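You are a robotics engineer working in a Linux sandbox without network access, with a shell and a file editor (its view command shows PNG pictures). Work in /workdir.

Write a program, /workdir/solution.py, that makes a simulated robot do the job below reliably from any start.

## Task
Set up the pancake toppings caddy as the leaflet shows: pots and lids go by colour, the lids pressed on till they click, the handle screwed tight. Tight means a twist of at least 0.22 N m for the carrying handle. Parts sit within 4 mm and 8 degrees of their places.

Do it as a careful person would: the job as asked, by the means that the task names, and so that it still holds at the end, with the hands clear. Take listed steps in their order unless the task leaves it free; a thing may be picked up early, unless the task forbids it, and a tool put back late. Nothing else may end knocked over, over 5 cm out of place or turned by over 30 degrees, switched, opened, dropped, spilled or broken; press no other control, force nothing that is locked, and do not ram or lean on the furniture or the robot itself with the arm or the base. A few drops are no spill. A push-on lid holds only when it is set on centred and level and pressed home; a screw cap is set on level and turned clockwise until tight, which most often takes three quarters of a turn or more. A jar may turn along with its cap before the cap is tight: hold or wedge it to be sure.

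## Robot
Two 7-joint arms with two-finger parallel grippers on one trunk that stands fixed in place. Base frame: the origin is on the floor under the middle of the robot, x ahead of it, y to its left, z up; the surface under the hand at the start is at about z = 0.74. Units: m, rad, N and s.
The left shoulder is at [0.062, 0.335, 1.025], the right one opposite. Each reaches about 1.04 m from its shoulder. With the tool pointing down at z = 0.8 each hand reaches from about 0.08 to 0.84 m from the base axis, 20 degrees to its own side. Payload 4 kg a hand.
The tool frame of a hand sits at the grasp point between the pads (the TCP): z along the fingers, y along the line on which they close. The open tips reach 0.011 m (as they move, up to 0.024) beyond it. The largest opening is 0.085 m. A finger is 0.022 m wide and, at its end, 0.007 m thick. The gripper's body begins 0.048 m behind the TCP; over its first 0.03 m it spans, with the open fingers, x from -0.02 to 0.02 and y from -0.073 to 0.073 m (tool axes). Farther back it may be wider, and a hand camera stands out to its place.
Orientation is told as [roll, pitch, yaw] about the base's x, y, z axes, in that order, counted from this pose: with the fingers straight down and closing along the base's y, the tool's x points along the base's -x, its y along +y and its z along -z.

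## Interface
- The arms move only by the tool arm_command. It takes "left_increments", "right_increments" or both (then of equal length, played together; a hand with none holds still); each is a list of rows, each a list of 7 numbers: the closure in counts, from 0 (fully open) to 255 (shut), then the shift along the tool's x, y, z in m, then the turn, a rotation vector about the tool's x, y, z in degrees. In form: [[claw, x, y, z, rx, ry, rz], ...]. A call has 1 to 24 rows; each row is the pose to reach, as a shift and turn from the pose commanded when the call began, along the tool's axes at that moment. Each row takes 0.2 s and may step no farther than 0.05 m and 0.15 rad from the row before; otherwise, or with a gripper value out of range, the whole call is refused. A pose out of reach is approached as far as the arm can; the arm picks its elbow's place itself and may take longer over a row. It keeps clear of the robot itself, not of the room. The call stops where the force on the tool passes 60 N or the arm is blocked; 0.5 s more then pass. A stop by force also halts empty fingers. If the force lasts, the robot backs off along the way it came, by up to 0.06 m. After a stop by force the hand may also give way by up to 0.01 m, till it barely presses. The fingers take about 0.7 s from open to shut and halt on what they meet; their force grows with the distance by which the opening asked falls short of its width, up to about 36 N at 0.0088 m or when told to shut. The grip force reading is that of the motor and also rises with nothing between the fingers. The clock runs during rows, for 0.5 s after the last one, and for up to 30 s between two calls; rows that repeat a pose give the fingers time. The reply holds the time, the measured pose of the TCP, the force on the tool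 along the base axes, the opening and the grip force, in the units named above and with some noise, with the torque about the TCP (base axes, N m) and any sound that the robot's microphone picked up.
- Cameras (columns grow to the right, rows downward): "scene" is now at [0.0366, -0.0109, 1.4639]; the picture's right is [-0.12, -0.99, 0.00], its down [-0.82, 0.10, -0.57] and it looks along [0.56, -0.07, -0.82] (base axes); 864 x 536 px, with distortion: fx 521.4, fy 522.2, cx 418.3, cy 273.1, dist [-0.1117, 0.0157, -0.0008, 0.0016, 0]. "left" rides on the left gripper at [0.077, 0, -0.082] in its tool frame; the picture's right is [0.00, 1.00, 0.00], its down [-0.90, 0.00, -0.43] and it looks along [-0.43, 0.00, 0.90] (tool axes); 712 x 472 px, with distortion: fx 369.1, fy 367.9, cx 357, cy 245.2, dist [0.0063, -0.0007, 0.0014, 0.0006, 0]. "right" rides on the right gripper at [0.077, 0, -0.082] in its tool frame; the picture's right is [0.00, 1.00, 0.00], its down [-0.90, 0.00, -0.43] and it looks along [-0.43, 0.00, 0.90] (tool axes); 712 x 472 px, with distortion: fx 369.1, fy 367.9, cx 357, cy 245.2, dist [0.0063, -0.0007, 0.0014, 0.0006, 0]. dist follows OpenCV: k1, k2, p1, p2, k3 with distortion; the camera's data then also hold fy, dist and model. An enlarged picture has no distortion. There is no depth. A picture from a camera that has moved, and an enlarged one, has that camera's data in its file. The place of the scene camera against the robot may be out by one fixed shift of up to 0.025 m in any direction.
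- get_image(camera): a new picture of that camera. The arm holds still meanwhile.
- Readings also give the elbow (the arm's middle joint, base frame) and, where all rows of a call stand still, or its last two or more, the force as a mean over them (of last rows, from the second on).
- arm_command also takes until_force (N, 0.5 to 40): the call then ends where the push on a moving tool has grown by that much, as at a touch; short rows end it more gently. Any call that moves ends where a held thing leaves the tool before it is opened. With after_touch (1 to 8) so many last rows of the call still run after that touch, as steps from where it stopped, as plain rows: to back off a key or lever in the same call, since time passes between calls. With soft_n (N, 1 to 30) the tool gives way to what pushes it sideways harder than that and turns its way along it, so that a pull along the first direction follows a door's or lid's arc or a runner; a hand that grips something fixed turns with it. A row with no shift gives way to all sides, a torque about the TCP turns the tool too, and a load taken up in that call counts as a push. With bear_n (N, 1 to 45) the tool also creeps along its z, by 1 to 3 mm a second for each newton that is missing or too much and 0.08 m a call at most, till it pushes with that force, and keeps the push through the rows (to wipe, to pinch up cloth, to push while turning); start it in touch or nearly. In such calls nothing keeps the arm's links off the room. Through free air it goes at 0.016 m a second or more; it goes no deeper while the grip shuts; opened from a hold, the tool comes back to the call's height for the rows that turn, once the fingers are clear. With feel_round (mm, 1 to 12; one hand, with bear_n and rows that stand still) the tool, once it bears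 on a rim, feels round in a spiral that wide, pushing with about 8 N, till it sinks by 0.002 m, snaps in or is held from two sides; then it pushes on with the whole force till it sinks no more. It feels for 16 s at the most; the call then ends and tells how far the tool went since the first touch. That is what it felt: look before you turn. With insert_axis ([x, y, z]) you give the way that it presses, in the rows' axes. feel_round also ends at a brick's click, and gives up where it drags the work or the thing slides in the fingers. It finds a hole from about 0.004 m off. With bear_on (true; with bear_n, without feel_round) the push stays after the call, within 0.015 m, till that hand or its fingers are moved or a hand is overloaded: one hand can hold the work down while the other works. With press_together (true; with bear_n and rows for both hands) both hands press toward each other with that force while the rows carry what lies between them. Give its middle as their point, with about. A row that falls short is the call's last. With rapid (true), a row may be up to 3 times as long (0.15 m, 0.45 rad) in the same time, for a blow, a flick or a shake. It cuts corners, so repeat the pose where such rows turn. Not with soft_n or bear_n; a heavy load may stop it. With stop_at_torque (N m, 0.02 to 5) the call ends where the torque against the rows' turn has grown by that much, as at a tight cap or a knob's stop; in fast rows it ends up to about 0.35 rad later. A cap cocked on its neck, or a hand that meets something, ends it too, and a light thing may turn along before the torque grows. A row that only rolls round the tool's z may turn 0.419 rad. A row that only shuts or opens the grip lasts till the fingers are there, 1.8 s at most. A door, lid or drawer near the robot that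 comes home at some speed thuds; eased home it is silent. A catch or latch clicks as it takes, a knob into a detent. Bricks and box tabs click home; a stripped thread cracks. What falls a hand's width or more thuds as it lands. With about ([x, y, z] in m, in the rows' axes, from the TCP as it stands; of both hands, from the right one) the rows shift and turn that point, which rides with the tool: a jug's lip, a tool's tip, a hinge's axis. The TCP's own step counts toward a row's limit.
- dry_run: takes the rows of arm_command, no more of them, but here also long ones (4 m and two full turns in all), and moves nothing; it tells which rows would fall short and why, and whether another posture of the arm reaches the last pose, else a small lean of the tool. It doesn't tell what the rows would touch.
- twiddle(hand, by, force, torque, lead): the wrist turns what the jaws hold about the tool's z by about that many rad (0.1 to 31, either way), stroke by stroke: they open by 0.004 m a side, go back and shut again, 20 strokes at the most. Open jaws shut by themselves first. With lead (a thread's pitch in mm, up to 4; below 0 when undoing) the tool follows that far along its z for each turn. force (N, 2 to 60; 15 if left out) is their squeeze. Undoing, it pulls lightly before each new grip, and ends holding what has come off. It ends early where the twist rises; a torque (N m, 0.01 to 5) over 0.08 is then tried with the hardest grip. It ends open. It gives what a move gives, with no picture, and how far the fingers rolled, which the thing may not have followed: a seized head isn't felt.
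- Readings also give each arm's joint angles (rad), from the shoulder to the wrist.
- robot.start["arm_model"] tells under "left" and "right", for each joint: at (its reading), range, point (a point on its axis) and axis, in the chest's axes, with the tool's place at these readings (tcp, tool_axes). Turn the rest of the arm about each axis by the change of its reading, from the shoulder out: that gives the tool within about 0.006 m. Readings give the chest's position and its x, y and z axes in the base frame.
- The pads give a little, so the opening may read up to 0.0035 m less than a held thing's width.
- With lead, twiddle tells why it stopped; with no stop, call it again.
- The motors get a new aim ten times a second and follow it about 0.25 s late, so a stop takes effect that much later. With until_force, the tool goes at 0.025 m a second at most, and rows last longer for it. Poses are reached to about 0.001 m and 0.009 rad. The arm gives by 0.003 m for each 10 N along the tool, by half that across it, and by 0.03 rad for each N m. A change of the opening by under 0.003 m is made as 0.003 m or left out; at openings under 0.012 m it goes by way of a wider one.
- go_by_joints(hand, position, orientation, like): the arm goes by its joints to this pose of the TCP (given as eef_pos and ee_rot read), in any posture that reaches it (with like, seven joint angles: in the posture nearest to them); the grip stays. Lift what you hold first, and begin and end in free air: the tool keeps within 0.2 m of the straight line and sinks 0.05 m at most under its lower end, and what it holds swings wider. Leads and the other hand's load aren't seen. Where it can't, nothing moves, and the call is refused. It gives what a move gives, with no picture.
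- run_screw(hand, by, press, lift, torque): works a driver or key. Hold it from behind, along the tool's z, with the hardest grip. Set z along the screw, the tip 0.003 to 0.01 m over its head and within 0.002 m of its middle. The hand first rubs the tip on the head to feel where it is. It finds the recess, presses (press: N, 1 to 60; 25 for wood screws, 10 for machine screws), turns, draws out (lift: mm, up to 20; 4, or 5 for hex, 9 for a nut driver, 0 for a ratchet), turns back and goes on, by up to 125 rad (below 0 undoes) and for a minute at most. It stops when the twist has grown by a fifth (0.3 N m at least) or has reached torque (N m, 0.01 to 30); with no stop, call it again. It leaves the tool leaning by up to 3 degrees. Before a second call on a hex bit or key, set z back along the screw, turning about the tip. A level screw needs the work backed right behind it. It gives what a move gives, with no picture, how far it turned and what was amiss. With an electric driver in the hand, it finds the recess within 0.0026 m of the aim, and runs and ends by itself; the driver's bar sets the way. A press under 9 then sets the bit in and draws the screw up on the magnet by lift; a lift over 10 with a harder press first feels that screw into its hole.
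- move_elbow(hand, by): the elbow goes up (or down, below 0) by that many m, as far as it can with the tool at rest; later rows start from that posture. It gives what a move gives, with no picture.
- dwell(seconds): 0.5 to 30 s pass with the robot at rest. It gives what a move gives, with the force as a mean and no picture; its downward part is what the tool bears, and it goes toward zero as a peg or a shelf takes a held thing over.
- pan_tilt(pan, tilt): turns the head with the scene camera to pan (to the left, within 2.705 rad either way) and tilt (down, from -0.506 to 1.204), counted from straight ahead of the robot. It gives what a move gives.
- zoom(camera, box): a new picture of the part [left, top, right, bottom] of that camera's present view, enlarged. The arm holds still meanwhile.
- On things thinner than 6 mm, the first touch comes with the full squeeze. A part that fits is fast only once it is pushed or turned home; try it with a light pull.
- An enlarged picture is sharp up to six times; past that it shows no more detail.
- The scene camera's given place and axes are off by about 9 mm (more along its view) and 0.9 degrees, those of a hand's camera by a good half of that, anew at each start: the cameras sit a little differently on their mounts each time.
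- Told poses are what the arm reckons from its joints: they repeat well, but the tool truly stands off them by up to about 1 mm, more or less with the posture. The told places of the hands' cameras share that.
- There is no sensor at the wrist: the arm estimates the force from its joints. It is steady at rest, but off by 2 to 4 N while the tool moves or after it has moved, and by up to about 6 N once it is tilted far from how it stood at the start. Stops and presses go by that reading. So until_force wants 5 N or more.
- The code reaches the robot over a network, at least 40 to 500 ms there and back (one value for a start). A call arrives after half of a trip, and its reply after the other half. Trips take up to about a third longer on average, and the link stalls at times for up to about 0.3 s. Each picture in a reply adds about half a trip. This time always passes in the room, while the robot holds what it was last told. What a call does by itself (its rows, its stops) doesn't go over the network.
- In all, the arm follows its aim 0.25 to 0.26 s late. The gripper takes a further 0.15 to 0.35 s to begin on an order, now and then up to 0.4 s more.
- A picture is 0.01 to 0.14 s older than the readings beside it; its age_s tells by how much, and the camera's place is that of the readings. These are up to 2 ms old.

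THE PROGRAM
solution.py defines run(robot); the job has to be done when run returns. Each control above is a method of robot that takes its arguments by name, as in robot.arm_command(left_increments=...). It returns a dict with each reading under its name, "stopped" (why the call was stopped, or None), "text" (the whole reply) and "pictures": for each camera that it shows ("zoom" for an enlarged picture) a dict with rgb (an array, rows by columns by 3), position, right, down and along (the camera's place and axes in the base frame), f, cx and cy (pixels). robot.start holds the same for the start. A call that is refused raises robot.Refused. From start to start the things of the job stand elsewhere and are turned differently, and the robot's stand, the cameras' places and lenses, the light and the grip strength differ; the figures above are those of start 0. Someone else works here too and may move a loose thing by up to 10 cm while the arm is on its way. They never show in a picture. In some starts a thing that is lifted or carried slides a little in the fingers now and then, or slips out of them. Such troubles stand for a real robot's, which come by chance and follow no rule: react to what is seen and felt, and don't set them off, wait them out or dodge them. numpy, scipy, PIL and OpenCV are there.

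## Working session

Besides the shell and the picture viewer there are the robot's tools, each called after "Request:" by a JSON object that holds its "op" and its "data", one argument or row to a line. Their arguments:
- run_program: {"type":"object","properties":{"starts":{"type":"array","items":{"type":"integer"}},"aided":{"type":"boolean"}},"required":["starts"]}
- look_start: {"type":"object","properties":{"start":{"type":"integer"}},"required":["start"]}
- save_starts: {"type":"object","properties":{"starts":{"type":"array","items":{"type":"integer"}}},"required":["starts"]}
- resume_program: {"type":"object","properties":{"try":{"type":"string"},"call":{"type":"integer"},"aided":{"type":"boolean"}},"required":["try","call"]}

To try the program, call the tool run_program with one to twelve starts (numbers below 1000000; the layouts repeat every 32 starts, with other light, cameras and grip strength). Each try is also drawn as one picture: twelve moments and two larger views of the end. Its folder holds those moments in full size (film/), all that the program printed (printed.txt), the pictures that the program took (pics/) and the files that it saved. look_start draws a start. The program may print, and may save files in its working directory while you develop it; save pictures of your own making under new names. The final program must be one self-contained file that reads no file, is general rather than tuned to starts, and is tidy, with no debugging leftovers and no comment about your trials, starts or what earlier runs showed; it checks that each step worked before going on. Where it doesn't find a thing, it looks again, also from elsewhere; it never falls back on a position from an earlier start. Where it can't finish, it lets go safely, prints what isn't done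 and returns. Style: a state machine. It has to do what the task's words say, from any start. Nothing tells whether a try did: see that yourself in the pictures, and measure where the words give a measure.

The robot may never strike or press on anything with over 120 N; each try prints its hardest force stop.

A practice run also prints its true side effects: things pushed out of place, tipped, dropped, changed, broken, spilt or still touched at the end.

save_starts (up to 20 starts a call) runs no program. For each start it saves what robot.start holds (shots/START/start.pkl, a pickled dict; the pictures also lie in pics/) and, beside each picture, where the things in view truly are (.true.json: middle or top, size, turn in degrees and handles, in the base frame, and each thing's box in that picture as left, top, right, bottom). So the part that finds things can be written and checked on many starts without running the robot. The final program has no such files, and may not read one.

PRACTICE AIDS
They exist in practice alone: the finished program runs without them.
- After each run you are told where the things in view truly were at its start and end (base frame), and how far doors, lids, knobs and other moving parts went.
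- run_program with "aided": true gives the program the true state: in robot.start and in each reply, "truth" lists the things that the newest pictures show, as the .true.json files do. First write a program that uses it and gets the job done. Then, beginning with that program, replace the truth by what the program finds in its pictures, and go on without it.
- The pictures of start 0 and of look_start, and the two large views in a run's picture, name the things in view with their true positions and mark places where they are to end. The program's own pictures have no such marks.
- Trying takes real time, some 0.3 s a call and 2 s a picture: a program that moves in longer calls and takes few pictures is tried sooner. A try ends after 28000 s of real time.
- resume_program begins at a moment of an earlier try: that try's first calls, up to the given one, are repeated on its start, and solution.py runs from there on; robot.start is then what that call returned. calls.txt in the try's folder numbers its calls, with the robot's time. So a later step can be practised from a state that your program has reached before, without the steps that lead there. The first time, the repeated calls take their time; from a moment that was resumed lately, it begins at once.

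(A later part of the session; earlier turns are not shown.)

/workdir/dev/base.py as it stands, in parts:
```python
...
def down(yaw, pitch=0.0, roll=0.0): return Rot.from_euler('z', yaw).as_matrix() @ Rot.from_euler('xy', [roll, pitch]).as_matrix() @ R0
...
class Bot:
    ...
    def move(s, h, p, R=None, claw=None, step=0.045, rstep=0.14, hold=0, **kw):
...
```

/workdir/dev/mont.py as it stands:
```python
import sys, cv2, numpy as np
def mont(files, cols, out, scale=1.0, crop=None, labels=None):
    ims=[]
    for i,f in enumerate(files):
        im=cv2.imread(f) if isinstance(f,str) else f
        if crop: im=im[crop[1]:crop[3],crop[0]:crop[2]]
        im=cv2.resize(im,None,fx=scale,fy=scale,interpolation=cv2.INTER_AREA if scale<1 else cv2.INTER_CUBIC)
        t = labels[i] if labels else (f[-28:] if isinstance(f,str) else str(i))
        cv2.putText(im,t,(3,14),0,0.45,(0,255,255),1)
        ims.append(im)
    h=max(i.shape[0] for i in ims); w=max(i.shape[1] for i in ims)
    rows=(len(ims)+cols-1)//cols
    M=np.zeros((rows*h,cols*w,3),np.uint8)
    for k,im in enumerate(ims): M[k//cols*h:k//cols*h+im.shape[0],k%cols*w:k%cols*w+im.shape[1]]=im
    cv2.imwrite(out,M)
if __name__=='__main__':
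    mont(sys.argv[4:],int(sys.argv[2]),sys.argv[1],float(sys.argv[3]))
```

View /tmp/m1.png

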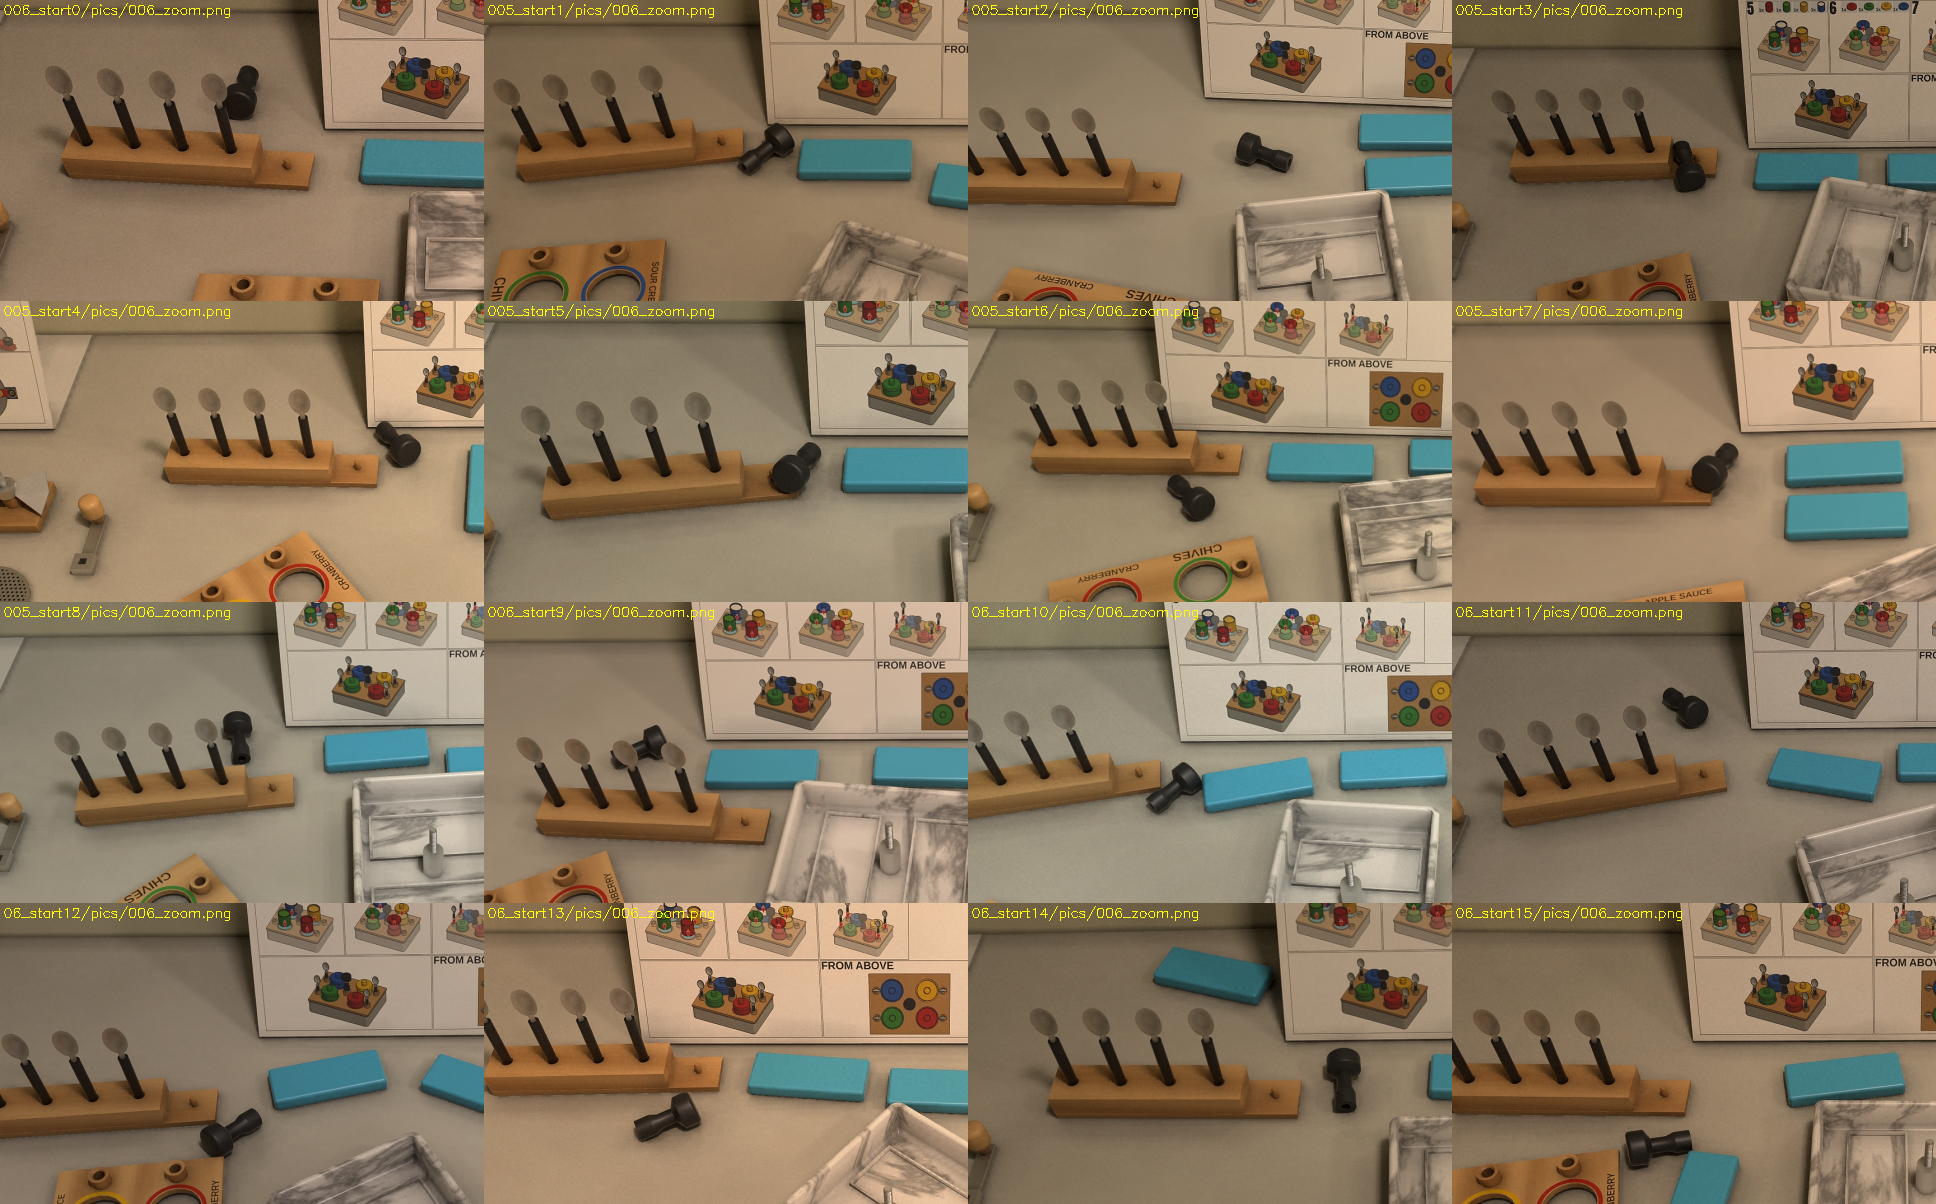

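```bash
cd /workdir
cat dev/base.py > solution.py; cat >> solution.py <<'EOF'
def run(robot):
    b = Bot(robot); D=[]
    def shot(tag, cam, box=None):
        r = robot.get_image(camera=cam) if box is None else robot.zoom(camera=cam, box=box)
        r = dict(r); r['tag']=tag; r['cam']=cam; r['hand']={k:v for k,v in b.last.items() if k!='pictures'}
        D.append(r); return r
    def aim(h, X, yaw, pitch, dist, roll=0):
        R = down(np.radians(yaw), np.radians(pitch), np.radians(roll))
        ax = R @ np.array([-0.35,0,0.937])
        return np.array(X) - dist*ax - R @ np.array([0.077,0,-0.082]), R
    b.move('left', [0.30, 0.55, 1.1], down(0)); b.move('right', [0.30, -0.55, 1.1], down(0))
    robot.pan_tilt(pan=0.0, tilt=0.95)
    r = shot('scene','scene'); print(r.keys())
    r = robot.dry_run(left_increments=[[0,-0.3,0,0,0,0,0],[0,-0.6,0,0.2,0,0,0],[0,0,0,0,0,0,90],[0,0,0,0,0,0,-90]]); print({k:v for k,v in r.items()})
    r = robot.dry_run(left_increments=[[0,-0.1,0,0,0,0,0]]); print({k:v for k,v in r.items()})
    deck=[0.466,0.157,0.75]; cool=[0.544,-0.046,0.77]
    for yaw,pitch,dist in [(0,0,0.26),(0,25,0.22),(60,0,0.22),(120,-15,0.26),(180,0,0.3),(180,25,0.22),(240,0,0.22),(120,20,0.2)]:
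        p,R = aim('left',deck,yaw,pitch,dist); r=b.move('left',p,R); print(yaw,pitch,np.round(p-r['left_eef_pos'],4), r['left_ee_rot'], r['left_joint angles']); shot('deck','left')
    b.move('left',[0.5,0.1,1.0],down(1.0))
    for yaw,pitch,dist in [(0,0,0.28),(0,25,0.25),(90,0,0.25),(180,0,0.28),(90,20,0.25)]:
        p,R = aim('left',cool,yaw,pitch,dist); r=b.move('left',p,R); print(yaw,pitch,np.round(p-r['left_eef_pos'],4), r['left_joint angles']); shot('cooler','left')
    b.move('left',[0.6,0.1,1.0],down(0.0))
    for X,yaw,pitch,dist in [([0.734,0.028,0.75],0,0,0.22),([0.734,0.028,0.75],0,-30,0.22),([0.75,0.24,0.8],0,-30,0.22),([0.75,0.24,0.8],60,-30,0.22),([0.75,0.24,0.8],-30,-30,0.22)]:
        p,R = aim('left',X,yaw,pitch,dist); p[2]=max(p[2],0.92); b.move('left',[p[0],p[1],0.97],R); r=b.move('left',p,R); print(yaw,pitch,np.round(p-r['left_eef_pos'],4), r['left_joint angles']); shot('rack','left')
        shot('rackzoom','left',[240,120,480,280])
        b.move('left',[p[0],p[1],0.97])
    b.move('left', [0.30, 0.55, 1.1], down(0))
    X=[0.56,-0.3,0.76]
    for yaw,pitch,dist in [(0,0,0.26),(0,25,0.24),(60,0,0.24),(120,-15,0.28),(180,0,0.3),(180,25,0.24),(240,0,0.24),(120,20,0.22),(0,-30,0.22)]:
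        p,R = aim('right',X,yaw,pitch,dist); r=b.move('right',p,R); print(yaw,pitch,np.round(p-r['right_eef_pos'],4), r['right_joint angles']); shot('pots','right')
    # gripper from the side
    b.move('right',[0.45,-0.30,1.0],down(1.0))
    b.move('right',[0.45,-0.22,1.0],down(np.pi/2, np.radians(-64.4)))
    b.move('left',[0.45,0.10,0.98],down(np.pi/2))
    for claw in (0,95,225):
        r=b.move('left',b.p['left'],claw=claw,hold=6); print(claw, r['left_finger_gap']); shot('grip','right'); shot('fingers','left')
    b.move('left',[0.45,0.10,0.98],down(np.pi)); shot('grip','right')
    for claw in range(0,256,17):
        r=b.move('left',b.p['left'],claw=claw,hold=4); print(claw, r['left_finger_gap'], r['left_grip_force'], r['clock'])
    pickle.dump(D, open('data.pkl','wb'))
EOF
```

```text
(no output)
```

Request:
{"op": "run_program", "data": {
  "starts": [0]
}}

```text
start 0: the program ran to its end; ended at 148 s after 108 calls; force stops 0; side effects: none; picture: runs/007_start0/film.png
truly, at the start (base frame, m): marble cooler middle [0.544, -0.046, 0.783], turned 0.0 degrees; ice pack middle [0.734, 0.028, 0.748], turned -2.0 degrees; ice pack middle [0.741, -0.14, 0.748], turned -2.0 degrees; sour cream pot middle [0.73, -0.348, 0.766], turned -145.0 degrees; apple sauce pot middle [0.524, -0.201, 0.766], turned -114.0 degrees; chives pot middle [0.625, -0.26, 0.766], turned -74.0 degrees; cranberry pot middle [0.631, -0.348, 0.766], turned 116.0 degrees; caddy deck middle [0.466, 0.157, 0.754], turned 178.0 degrees; topping spoon middle [0.739, 0.376, 0.809], turned -94.0 degrees; topping spoon middle [0.736, 0.326, 0.809], turned -94.0 degrees; topping spoon middle [0.733, 0.276, 0.809], turned -94.0 degrees; topping spoon middle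 [0.73, 0.226, 0.809], turned -94.0 degrees; blue pot lid middle [0.723, -0.444, 0.752], turned -70.0 degrees; yellow pot lid middle [0.339, -0.32, 0.752], turned 121.0 degrees; green pot lid middle [0.552, -0.468, 0.752], turned 172.0 degrees; red pot lid middle [0.505, -0.291, 0.752], turned 77.0 degrees
truly, at the end (base frame, m): marble cooler middle [0.544, -0.046, 0.783], turned 0.0 degrees; ice pack middle [0.734, 0.028, 0.748], turned -2.0 degrees; ice pack middle [0.741, -0.14, 0.748], turned -2.0 degrees; sour cream pot middle [0.73, -0.348, 0.766], turned -145.0 degrees; apple sauce pot middle [0.524, -0.201, 0.766], turned -114.0 degrees; chives pot middle [0.625, -0.26, 0.766], turned -74.0 degrees; cranberry pot middle [0.631, -0.348, 0.766], turned 116.0 degrees; caddy deck middle [0.466, 0.157, 0.754], turned 178.0 degrees; topping spoon middle [0.739, 0.376, 0.809], turned -94.0 degrees; topping spoon middle [0.736, 0.326, 0.809], turned -94.0 degrees; topping spoon middle [0.733, 0.276, 0.809], turned -94.0 degrees; topping spoon middle [0.73, 0.226, 0.809], turned -94.0 degrees; blue pot lid middle [0.723, -0.444, 0.752], turned -70.0 degrees; yellow pot lid middle [0.339, -0.32, 0.752], turned 121.0 degrees; green pot lid middle [0.552, -0.468, 0.752], turned 172.0 degrees; red pot lid middle [0.505, -0.291, 0.752], turned 77.0 degrees
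[0.182, 0.48, -0.288, 1.576, 0.143, 1.105, -0.504]
180 25 [ 0.      0.0002 -0.0001] [-0.002, 0.433, -3.14] [0.916, 0.339, 0.323, 2.335, 0.846, 0.197, -1.442]
240 0 [ 0.0004  0.0002 -0.0011] [-0.005, -0.002, -2.091] [0.424, 0.511, 0.035, 1.778, -0.023, 0.859, -1.431]
120 20 [ 0.0009 -0.0001  0.0005] [0.0, 0.349, 2.098] [-0.452, 0.574, -0.799, 2.162, 0.443, 0.34, 0.431]
0 0 [0.0002 0.     0.0006] [0.279, 1.002, -1.141, 1.002, 0.871, 1.571, 1.993]
SHORT [ 0.5988274  -0.046       0.91242285] [0.5726, -0.0456, 0.9244]
0 25 [ 0.0262 -0.0004 -0.012 ] [0.539, 1.3, -1.059, 0.072, 0.862, 2.037, 2.475]
90 0 [ 0.0002  0.0004 -0.0002] [0.353, 0.993, -0.895, 0.939, 0.71, 1.471, 0.532]
180 0 [0.0001 0.0004 0.0003] [0.435, 0.925, -0.588, 0.822, 0.452, 1.496, -0.855]
90 20 [0.0005 0.0001 0.0006] [-0.096, 0.948, -1.126, 1.382, 0.653, 1.037, 0.6]
SHORT [0.734 0.028 0.97 ] [0.6876, 0.0526, 0.9785]
SHORT [0.734 0.028 0.92 ] [0.6924, 0.05, 0.9706]
0 0 [ 0.0416 -0.022  -0.0506] [0.408, 1.223, -1.119, 0.04, 1.103, 1.892, 2.691]
SHORT [0.734 0.028 0.97 ] [0.6932, 0.0491, 0.9696]
0 -30 [-0.0013 -0.0004 -0.0016] [0.084, 0.97, -1.068, 1.344, 1.377, 1.145, 1.789]
0 -30 [-0.0016 -0.0001 -0.0006] [-0.438, 0.906, -1.162, 1.607, 1.381, 0.946, 2.002]
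60 -30 [-0.0013  0.     -0.0006] [0.171, 1.072, -0.827, 0.873, 1.22, 1.564, 1.279]
-30 -30 [-0.0016 -0.0013 -0.0005] [-0.681, 1.115, -1.433, 1.531, 1.276, 0.96, 2.815]
0 0 [ 0.0005  0.0016 -0.0006] [0.499, 0.599, 0.71, 1.578, -0.421, 1.122, -2.829]
0 25 [-0.0005  0.     -0.0005] [0.202, 1.124, 0.613, 0.63, -0.478, 1.916, -2.988]
60 0 [0.0009 0.0004 0.0002] [0.316, 0.593, 0.433, 1.566, -0.279, 1.04, -1.901]
120 -15 [-0.      0.0003 -0.0002] [-0.124, 0.742, 0.099, 1.175, -0.269, 1.407, -0.777]
180 0 [ 0.0001 -0.0001  0.0004] [0.009, 0.59, -0.08, 1.328, 0.045, 1.223, -0.091]
180 25 [ 0.0007  0.0007 -0.0001] [0.098, 0.309, 0.012, 2.197, 0.169, 0.199, -0.246]
240 0 [-0.0001  0.0003 -0.0002] [-0.197, 0.641, -0.435, 1.503, 0.286, 1.065, 0.744]
120 20 [ 0.0004  0.0012 -0.    ] [0.607, 0.576, 0.375, 1.77, 0.208, 0.759, -1.489]
0 -30 [-0.0001  0.0003 -0.0002] [0.01, 0.365, -0.115, 2.33, -0.934, -0.12, -2.295]
0 0.0853
95 0.0532
225 0.01
0 0.0848 0.0 120.1
17 0.0799 0.0 121.8
34 0.074 0.2 123.8
51 0.068 0.1 125.5
68 0.0629 0.1 127.5
85 0.0567 0.1 129.2
102 0.0508 0.0 131.2
119 0.0448 0.0 132.9
136 0.04 0.2 134.9
153 0.034 0.0 136.8
170 0.0281 0.0 138.8
187 0.0232 0.1 140.6
204 0.0173 0.1 142.5
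221 0.0111 0.0 144.4
238 0.0059 0.1 146.2
255 0.0 27.6 148.1
```

```bash
cd /workdir; cut -c1-1200 runs/007_start0/printed.txt | head -42
```

```text
dict_keys(['stopped', 'text', 'taken', 'pictures', 'tag', 'cam', 'hand'])
{'stopped': None, 'text': 'left hand would fall short: row 1, 2, 3, 4 (row 1: joint 6, 7 at its end (1 is at the shoulder); short by 0.011 m and 0.0 rad; another posture of the arm reaches the last pose)', 'left hand would fall short': 'row 1, 2, 3, 4 (row 1: joint 6, 7 at its end (1 is at the shoulder); short by 0.011 m and 0.0 rad; another posture of the arm reaches the last pose)', 'pictures': {}}
{'stopped': None, 'text': 'every row is in reach', 'every row is in reach': '', 'pictures': {}}
0 0 [ 0.0002 -0.0004 -0.0006] [0.0, 0.0, 0.0] [-0.29, 0.73, -1.159, 1.751, 0.728, 1.164, 2.051]
0 25 [-0.      0.0003  0.    ] [0.0, 0.435, 0.002] [-0.108, 1.134, -1.033, 1.098, 0.618, 1.658, 2.368]
60 0 [ 0.0002 -0.0006 -0.0005] [-0.003, 0.0, 1.051] [-0.127, 0.661, -0.817, 1.768, 0.576, 0.963, 1.168]
120 -15 [ 0.0004  0.0005 -0.0008] [-0.002, -0.263, 2.098] [0.312, 0.763, -0.449, 1.312, 0.403, 1.396, 0.232]
180 0 [ 0.      0.     -0.0004] [0.005, 0.0, -3.14] [0.182, 0.48, -0.288, 1.576, 0.143, 1.105, -0.504]
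180 25 [ 0.      0.0002 -0.0001] [-0.002, 0.433, -3.14] [0.916, 0.339, 0.323, 2.335, 0.846, 0.197, -1.442]
240 0 [ 0.0004  0.0002 -0.0011] [-0.005, -0.002, -2.091] [0.424, 0.511, 0.035, 1.778, -0.023, 0.859, -1.431]
120 20 [ 0.0009 -0.0001  0.0005] [0.0, 0.349, 2.098] [-0.452, 0.574, -0.799, 2.162, 0.443, 0.34, 0.431]
0 0 [0.0002 0.     0.0006] [0.279, 1.002, -1.141, 1.002, 0.871, 1.571, 1.993]
SHORT [ 0.5988274  -0.046       0.91242285] [0.5726, -0.0456, 0.9244]
0 25 [ 0.0262 -0.0004 -0.012 ] [0.539, 1.3, -1.059, 0.072, 0.862, 2.037, 2.475]
90 0 [ 0.0002  0.0004 -0.0002] [0.353, 0.993, -0.895, 0.939, 0.71, 1.471, 0.532]
180 0 [0.0001 0.0004 0.0003] [0.435, 0.925, -0.588, 0.822, 0.452, 1.496, -0.855]
90 20 [0.0005 0.0001 0.0006] [-0.096, 0.948, -1.126, 1.382, 0.653, 1.037, 0.6]
SHORT [0.734 0.028 0.97 ] [0.6876, 0.0526, 0.9785]
SHORT [0.734 0.028 0.92 ] [0.6924, 0.05, 0.9706]
0 0 [ 0.0416 -0.022  -0.0506] [0.408, 1.223, -1.119, 0.04, 1.103, 1.892, 2.691]
SHORT [0.734 0.028 0.97 ] [0.6932, 0.0491, 0.9696]
0 -30 [-0.0013 -0.0004 -0.0016] [0.084, 0.97, -1.068, 1.344, 1.377, 1.145, 1.789]
0 -30 [-0.0016 -0.0001 -0.0006] [-0.438, 0.906, -1.162, 1.607, 1.381, 0.946, 2.002]
60 -30 [-0.0013  0.     -0.0006] [0.171, 1.072, -0.827, 0.873, 1.22, 1.564, 1.279]
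-30 -30 [-0.0016 -0.0013 -0.0005] [-0.681, 1.115, -1.433, 1.531, 1.276, 0.96, 2.815]
0 0 [ 0.0005  0.0016 -0.0006] [0.499, 0.599, 0.71, 1.578, -0.421, 1.122, -2.829]
0 25 [-0.0005  0.     -0.0005] [0.202, 1.124, 0.613, 0.63, -0.478, 1.916, -2.988]
60 0 [0.0009 0.0004 0.0002] [0.316, 0.593, 0.433, 1.566, -0.279, 1.04, -1.901]
120 -15 [-0.      0.0003 -0.0002] [-0.124, 0.742, 0.099, 1.175, -0.269, 1.407, -0.777]
180 0 [ 0.0001 -0.0001  0.0004] [0.009, 0.59, -0.08, 1.328, 0.045, 1.223, -0.091]
180 25 [ 0.0007  0.0007 -0.0001] [0.098, 0.309, 0.012, 2.197, 0.169, 0.199, -0.246]
240 0 [-0.0001  0.0003 -0.0002] [-0.197, 0.641, -0.435, 1.503, 0.286, 1.065, 0.744]
120 20 [ 0.0004  0.0012 -0.    ] [0.607, 0.576, 0.375, 1.77, 0.208, 0.759, -1.489]
0 -30 [-0.0001  0.0003 -0.0002] [0.01, 0.365, -0.115, 2.33, -0.934, -0.12, -2.295]
0 0.0853
95 0.0532
225 0.01
0 0.0848 0.0 120.1
17 0.0799 0.0 121.8
34 0.074 0.2 123.8
51 0.068 0.1 125.5
68 0.0629 0.1 127.5
```

```bash
cd /workdir; python3 - <<'EOF'
import pickle,sys,cv2
sys.path.insert(0,'dev')
from mont import mont
D=pickle.load(open('runs/007_start0/data.pkl','rb'))
im=lambda r: cv2.cvtColor(list(r['pictures'].values())[0]['rgb'],cv2.COLOR_RGB2BGR)
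for i,r in enumerate(D): print(i,r['tag'],end='; ')
G=[r for r in D if r['tag'] in('grip','fingers')]
mont([im(r) for r in G][:7],3,'/tmp/m1.png',0.9)
G=[r for r in D if r['tag'] in('rackzoom',)]
mont([im(r) for r in G][2:]+[im(r) for r in D if r['tag']=='cooler'][::2],3,'/tmp/m2.png',0.9)
EOF
```

```text
0 scene; 1 deck; 2 deck; 3 deck; 4 deck; 5 deck; 6 deck; 7 deck; 8 deck; 9 cooler; 10 cooler; 11 cooler; 12 cooler; 13 cooler; 14 rack; 15 rackzoom; 16 rack; 17 rackzoom; 18 rack; 19 rackzoom; 20 rack; 21 rackzoom; 22 rack; 23 rackzoom; 24 pots; 25 pots; 26 pots; 27 pots; 28 pots; 29 pots; 30 pots; 31 pots; 32 pots; 33 grip; 34 fingers; 35 grip; 36 fingers; 37 grip; 38 fingers; 39 grip; 
```

View /tmp/m1.png

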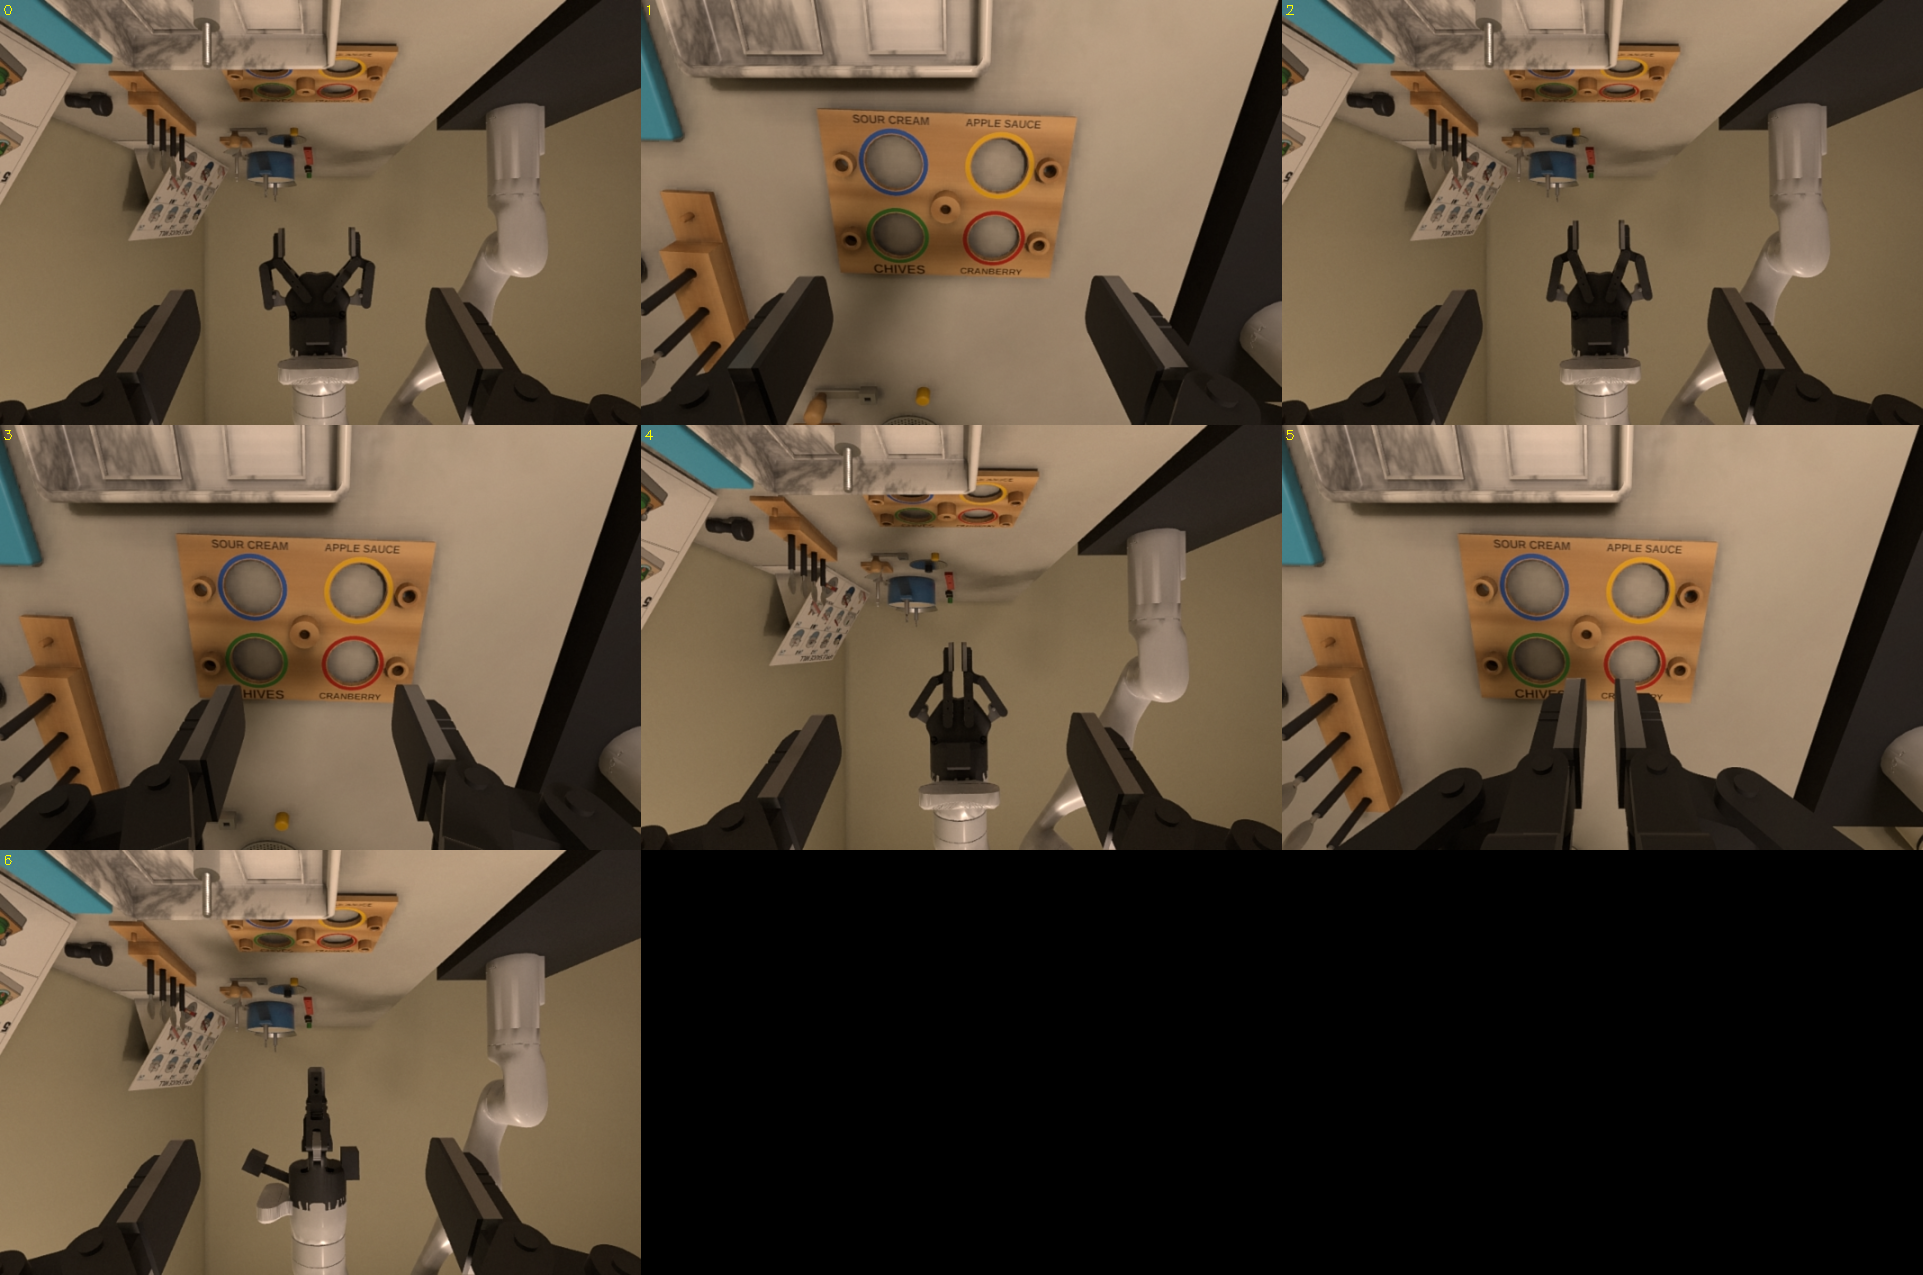

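View /tmp/m2.png

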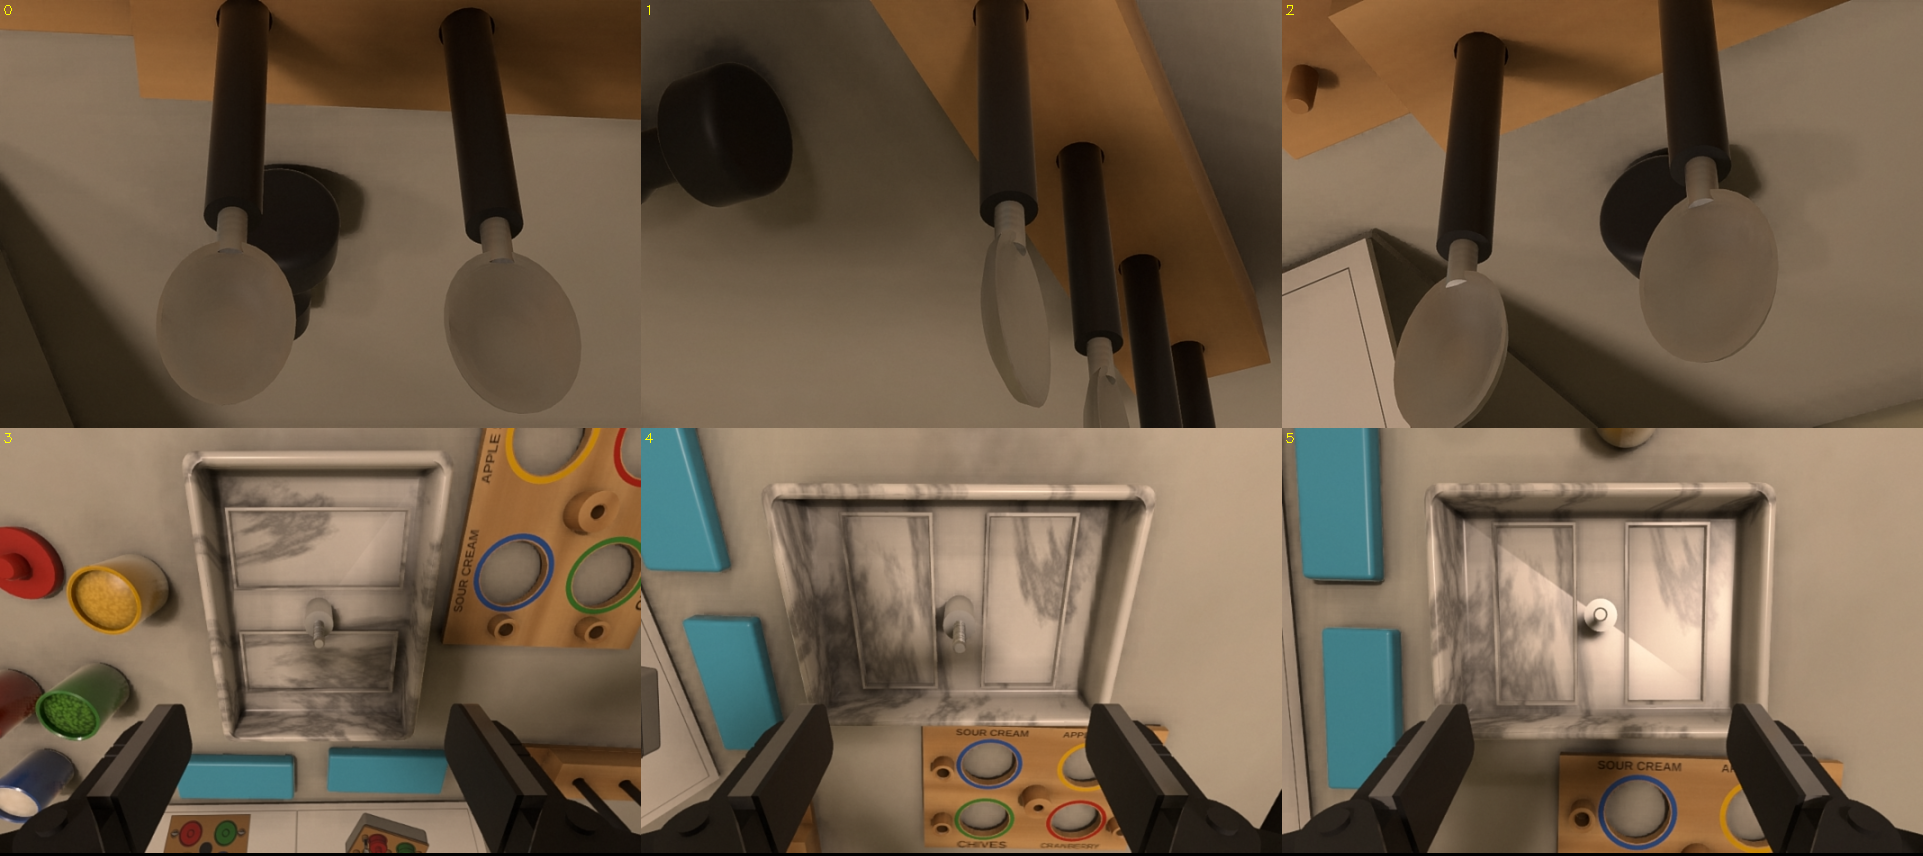

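```bash
cd /workdir; cat > dev/colors.py <<'EOF'
import pickle,glob,json,numpy as np,cv2
import sys; sys.path.insert(0,'dev')
from mont import mont
np.set_printoptions(precision=2,suppress=True,linewidth=200)
ims=[]
for s in range(16):
    d=pickle.load(open(f'shots/{s}/start.pkl','rb'))
    out=[]
    for c in ('scene','left','right'):
        rgb=d['pictures'][c]['rgb'].astype(np.float32)
        px=rgb.reshape(-1,3); px=px[px.sum(1)>np.percentile(px.sum(1),50)]
        w=np.median(px,0); out.append(f"{w} f{d['pictures'][c]['f']:.0f}")
        if c=='scene':
            n=rgb/w
            T=json.load(open(f'shots/{s}/pics/000_scene.true.json'))['things']
            o={}
            for t in T:
                l,tp,r,b=t['box']
                if 'lid' in t['name'] or 'ice' in t['name'] or 'cooler' in t['name']:
                    o[t['name'][:4]]=np.median(n[(3*tp+b)//4:(tp+3*b)//4,(3*l+r)//4:(l+3*r)//4].reshape(-1,3),0)
            oo=' '.join(f'{k}{v}' for k,v in sorted(o.items()))
    print(s,*out); print('     ',oo)
for s in (1,5,8,13):
    r=pickle.load(open(glob.glob(f'runs/00[56]_start{s}/scene.pkl')[0],'rb'))
    rgb=r['pictures']['scene']['rgb'].astype(np.float32); px=rgb.reshape(-1,3); px=px[px.sum(1)>np.percentile(px.sum(1),50)]
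    ims.append(np.clip(rgb/np.median(px,0)*180,0,255).astype(np.uint8)[...,::-1].copy())
mont(ims,2,'/tmp/m1.png',1.0)
EOF
python3 dev/colors.py
```

```text
0 [162. 136. 111.] f521 [153. 129. 105.] f369 [165. 140. 113.] f369
      blue[0.23 0.41 0.86] gree[0.22 0.42 0.17] ice [0.47 1.02 1.32] marb[1.12 1.13 1.18] red [0.78 0.23 0.19] yell[1.18 0.94 0.2 ]
1 [153. 129.  99.] f470 [138. 124. 100.] f369 [156. 137. 108.] f369
      blue[0.26 0.48 0.99] gree[0.33 0.68 0.3 ] ice [0.44 0.98 1.28] marb[1.09 1.1  1.16] red [0.97 0.29 0.24] yell[1.01 0.78 0.1 ]
2 [155. 137. 110.] f437 [162. 139. 113.] f369 [191. 164. 133.] f369
      blue[0.26 0.5  1.03] gree[0.3  0.63 0.28] ice [0.46 1.01 1.33] marb[1.1  1.11 1.17] red [1.04 0.34 0.31] yell[0.84 0.64 0.1 ]
3 [133. 116.  92.] f426 [158. 132. 108.] f369 [156. 136. 114.] f369
      blue[0.23 0.45 0.95] gree[0.35 0.76 0.34] ice [0.43 0.97 1.28] marb[1.08 1.09 1.16] red [1.02 0.35 0.34] yell[0.94 0.73 0.09]
4 [190. 163. 129.] f447 [167. 147. 118.] f369 [188. 165. 133.] f369
      blue[0.28 0.52 1.02] gree[0.4  0.83 0.39] ice [0.47 1.02 1.32] marb[1.13 1.13 1.19] red [0.72 0.22 0.18] yell[1.16 0.91 0.12]
5 [161. 147. 123.] f518 [144. 125. 103.] f369 [178. 157. 126.] f369
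      blue[0.25 0.49 0.99] gree[0.25 0.52 0.23] ice [0.47 1.01 1.32] marb[1.1  1.11 1.16] red [0.96 0.27 0.22] yell[1.06 0.83 0.11]
6 [167. 150. 121.] f438 [184. 162. 133.] f369 [202. 180. 146.] f369
      blue[0.22 0.33 0.61] gree[0.31 0.62 0.28] ice [0.46 0.98 1.26] marb[1.11 1.11 1.15] red [0.8  0.24 0.19] yell[1.16 0.91 0.16]
7 [184. 156. 121.] f485 [175. 150. 125.] f369 [202. 175. 146.] f369
      blue[0.29 0.53 1.07] gree[0.36 0.74 0.36] ice [0.42 0.91 1.21] marb[1.07 1.07 1.16] red [0.96 0.29 0.26] yell[1.02 0.79 0.12]
8 [166. 157. 139.] f443 [138. 123. 105.] f369 [175. 161. 137.] f369
      blue[0.25 0.46 0.92] gree[0.25 0.49 0.22] ice [0.45 0.99 1.27] marb[1.07 1.08 1.11] red [0.99 0.33 0.31] yell[1.26 1.   0.21]
9 [171. 150. 127.] f452 [185. 162. 137.] f369 [215. 191. 157.] f369
      blue[0.26 0.48 0.95] gree[0.29 0.58 0.26] ice [0.44 0.97 1.24] marb[1.05 1.05 1.09] red [0.98 0.28 0.24] yell[1.29 1.01 0.2 ]
10 [174. 166. 143.] f449 [152. 137. 119.] f369 [204. 176. 143.] f369
      blue[0.27 0.5  1.01] gree[0.29 0.57 0.27] ice [0.45 0.98 1.28] marb[1.05 1.05 1.11] red [1.   0.31 0.28] yell[1.31 1.03 0.28]
11 [138. 124. 102.] f445 [133. 116.  96.] f369 [144. 122.  96.] f369
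      blue[0.23 0.43 0.9 ] gree[0.4  0.84 0.4 ] ice [0.46 1.02 1.36] marb[1.09 1.09 1.18] red [0.79 0.23 0.19] yell[1.25 0.99 0.18]
12 [148. 133. 114.] f472 [141. 128. 110.] f369 [157. 140. 121.] f369
      blue[0.28 0.52 1.06] gree[0.33 0.68 0.32] ice [0.44 0.96 1.25] marb[1.07 1.08 1.15] red [0.61 0.17 0.13] yell[1.16 0.92 0.2 ]
13 [191. 159. 127.] f485 [188. 154. 128.] f369 [183. 156. 126.] f369
      blue[0.25 0.47 0.94] gree[0.24 0.46 0.2 ] ice [0.43 0.92 1.17] marb[1.03 1.03 1.07] red [1.01 0.32 0.29] yell[1.26 1.   0.16]
14 [143. 125. 103.] f514 [129. 109.  90.] f369 [170. 142. 115.] f369
      blue[0.24 0.45 0.9 ] gree[0.38 0.8  0.36] ice [0.44 0.94 1.19] marb[0.95 0.96 0.97] red [0.83 0.23 0.17] yell[1.29 1.02 0.19]
15 [154. 131. 104.] f481 [144. 123.  99.] f369 [161. 142. 115.] f369
      blue[0.26 0.49 1.01] gree[0.29 0.6  0.26] ice [0.43 0.95 1.25] marb[1.09 1.1  1.15] red [0.81 0.24 0.18] yell[0.88 0.69 0.1 ]
```

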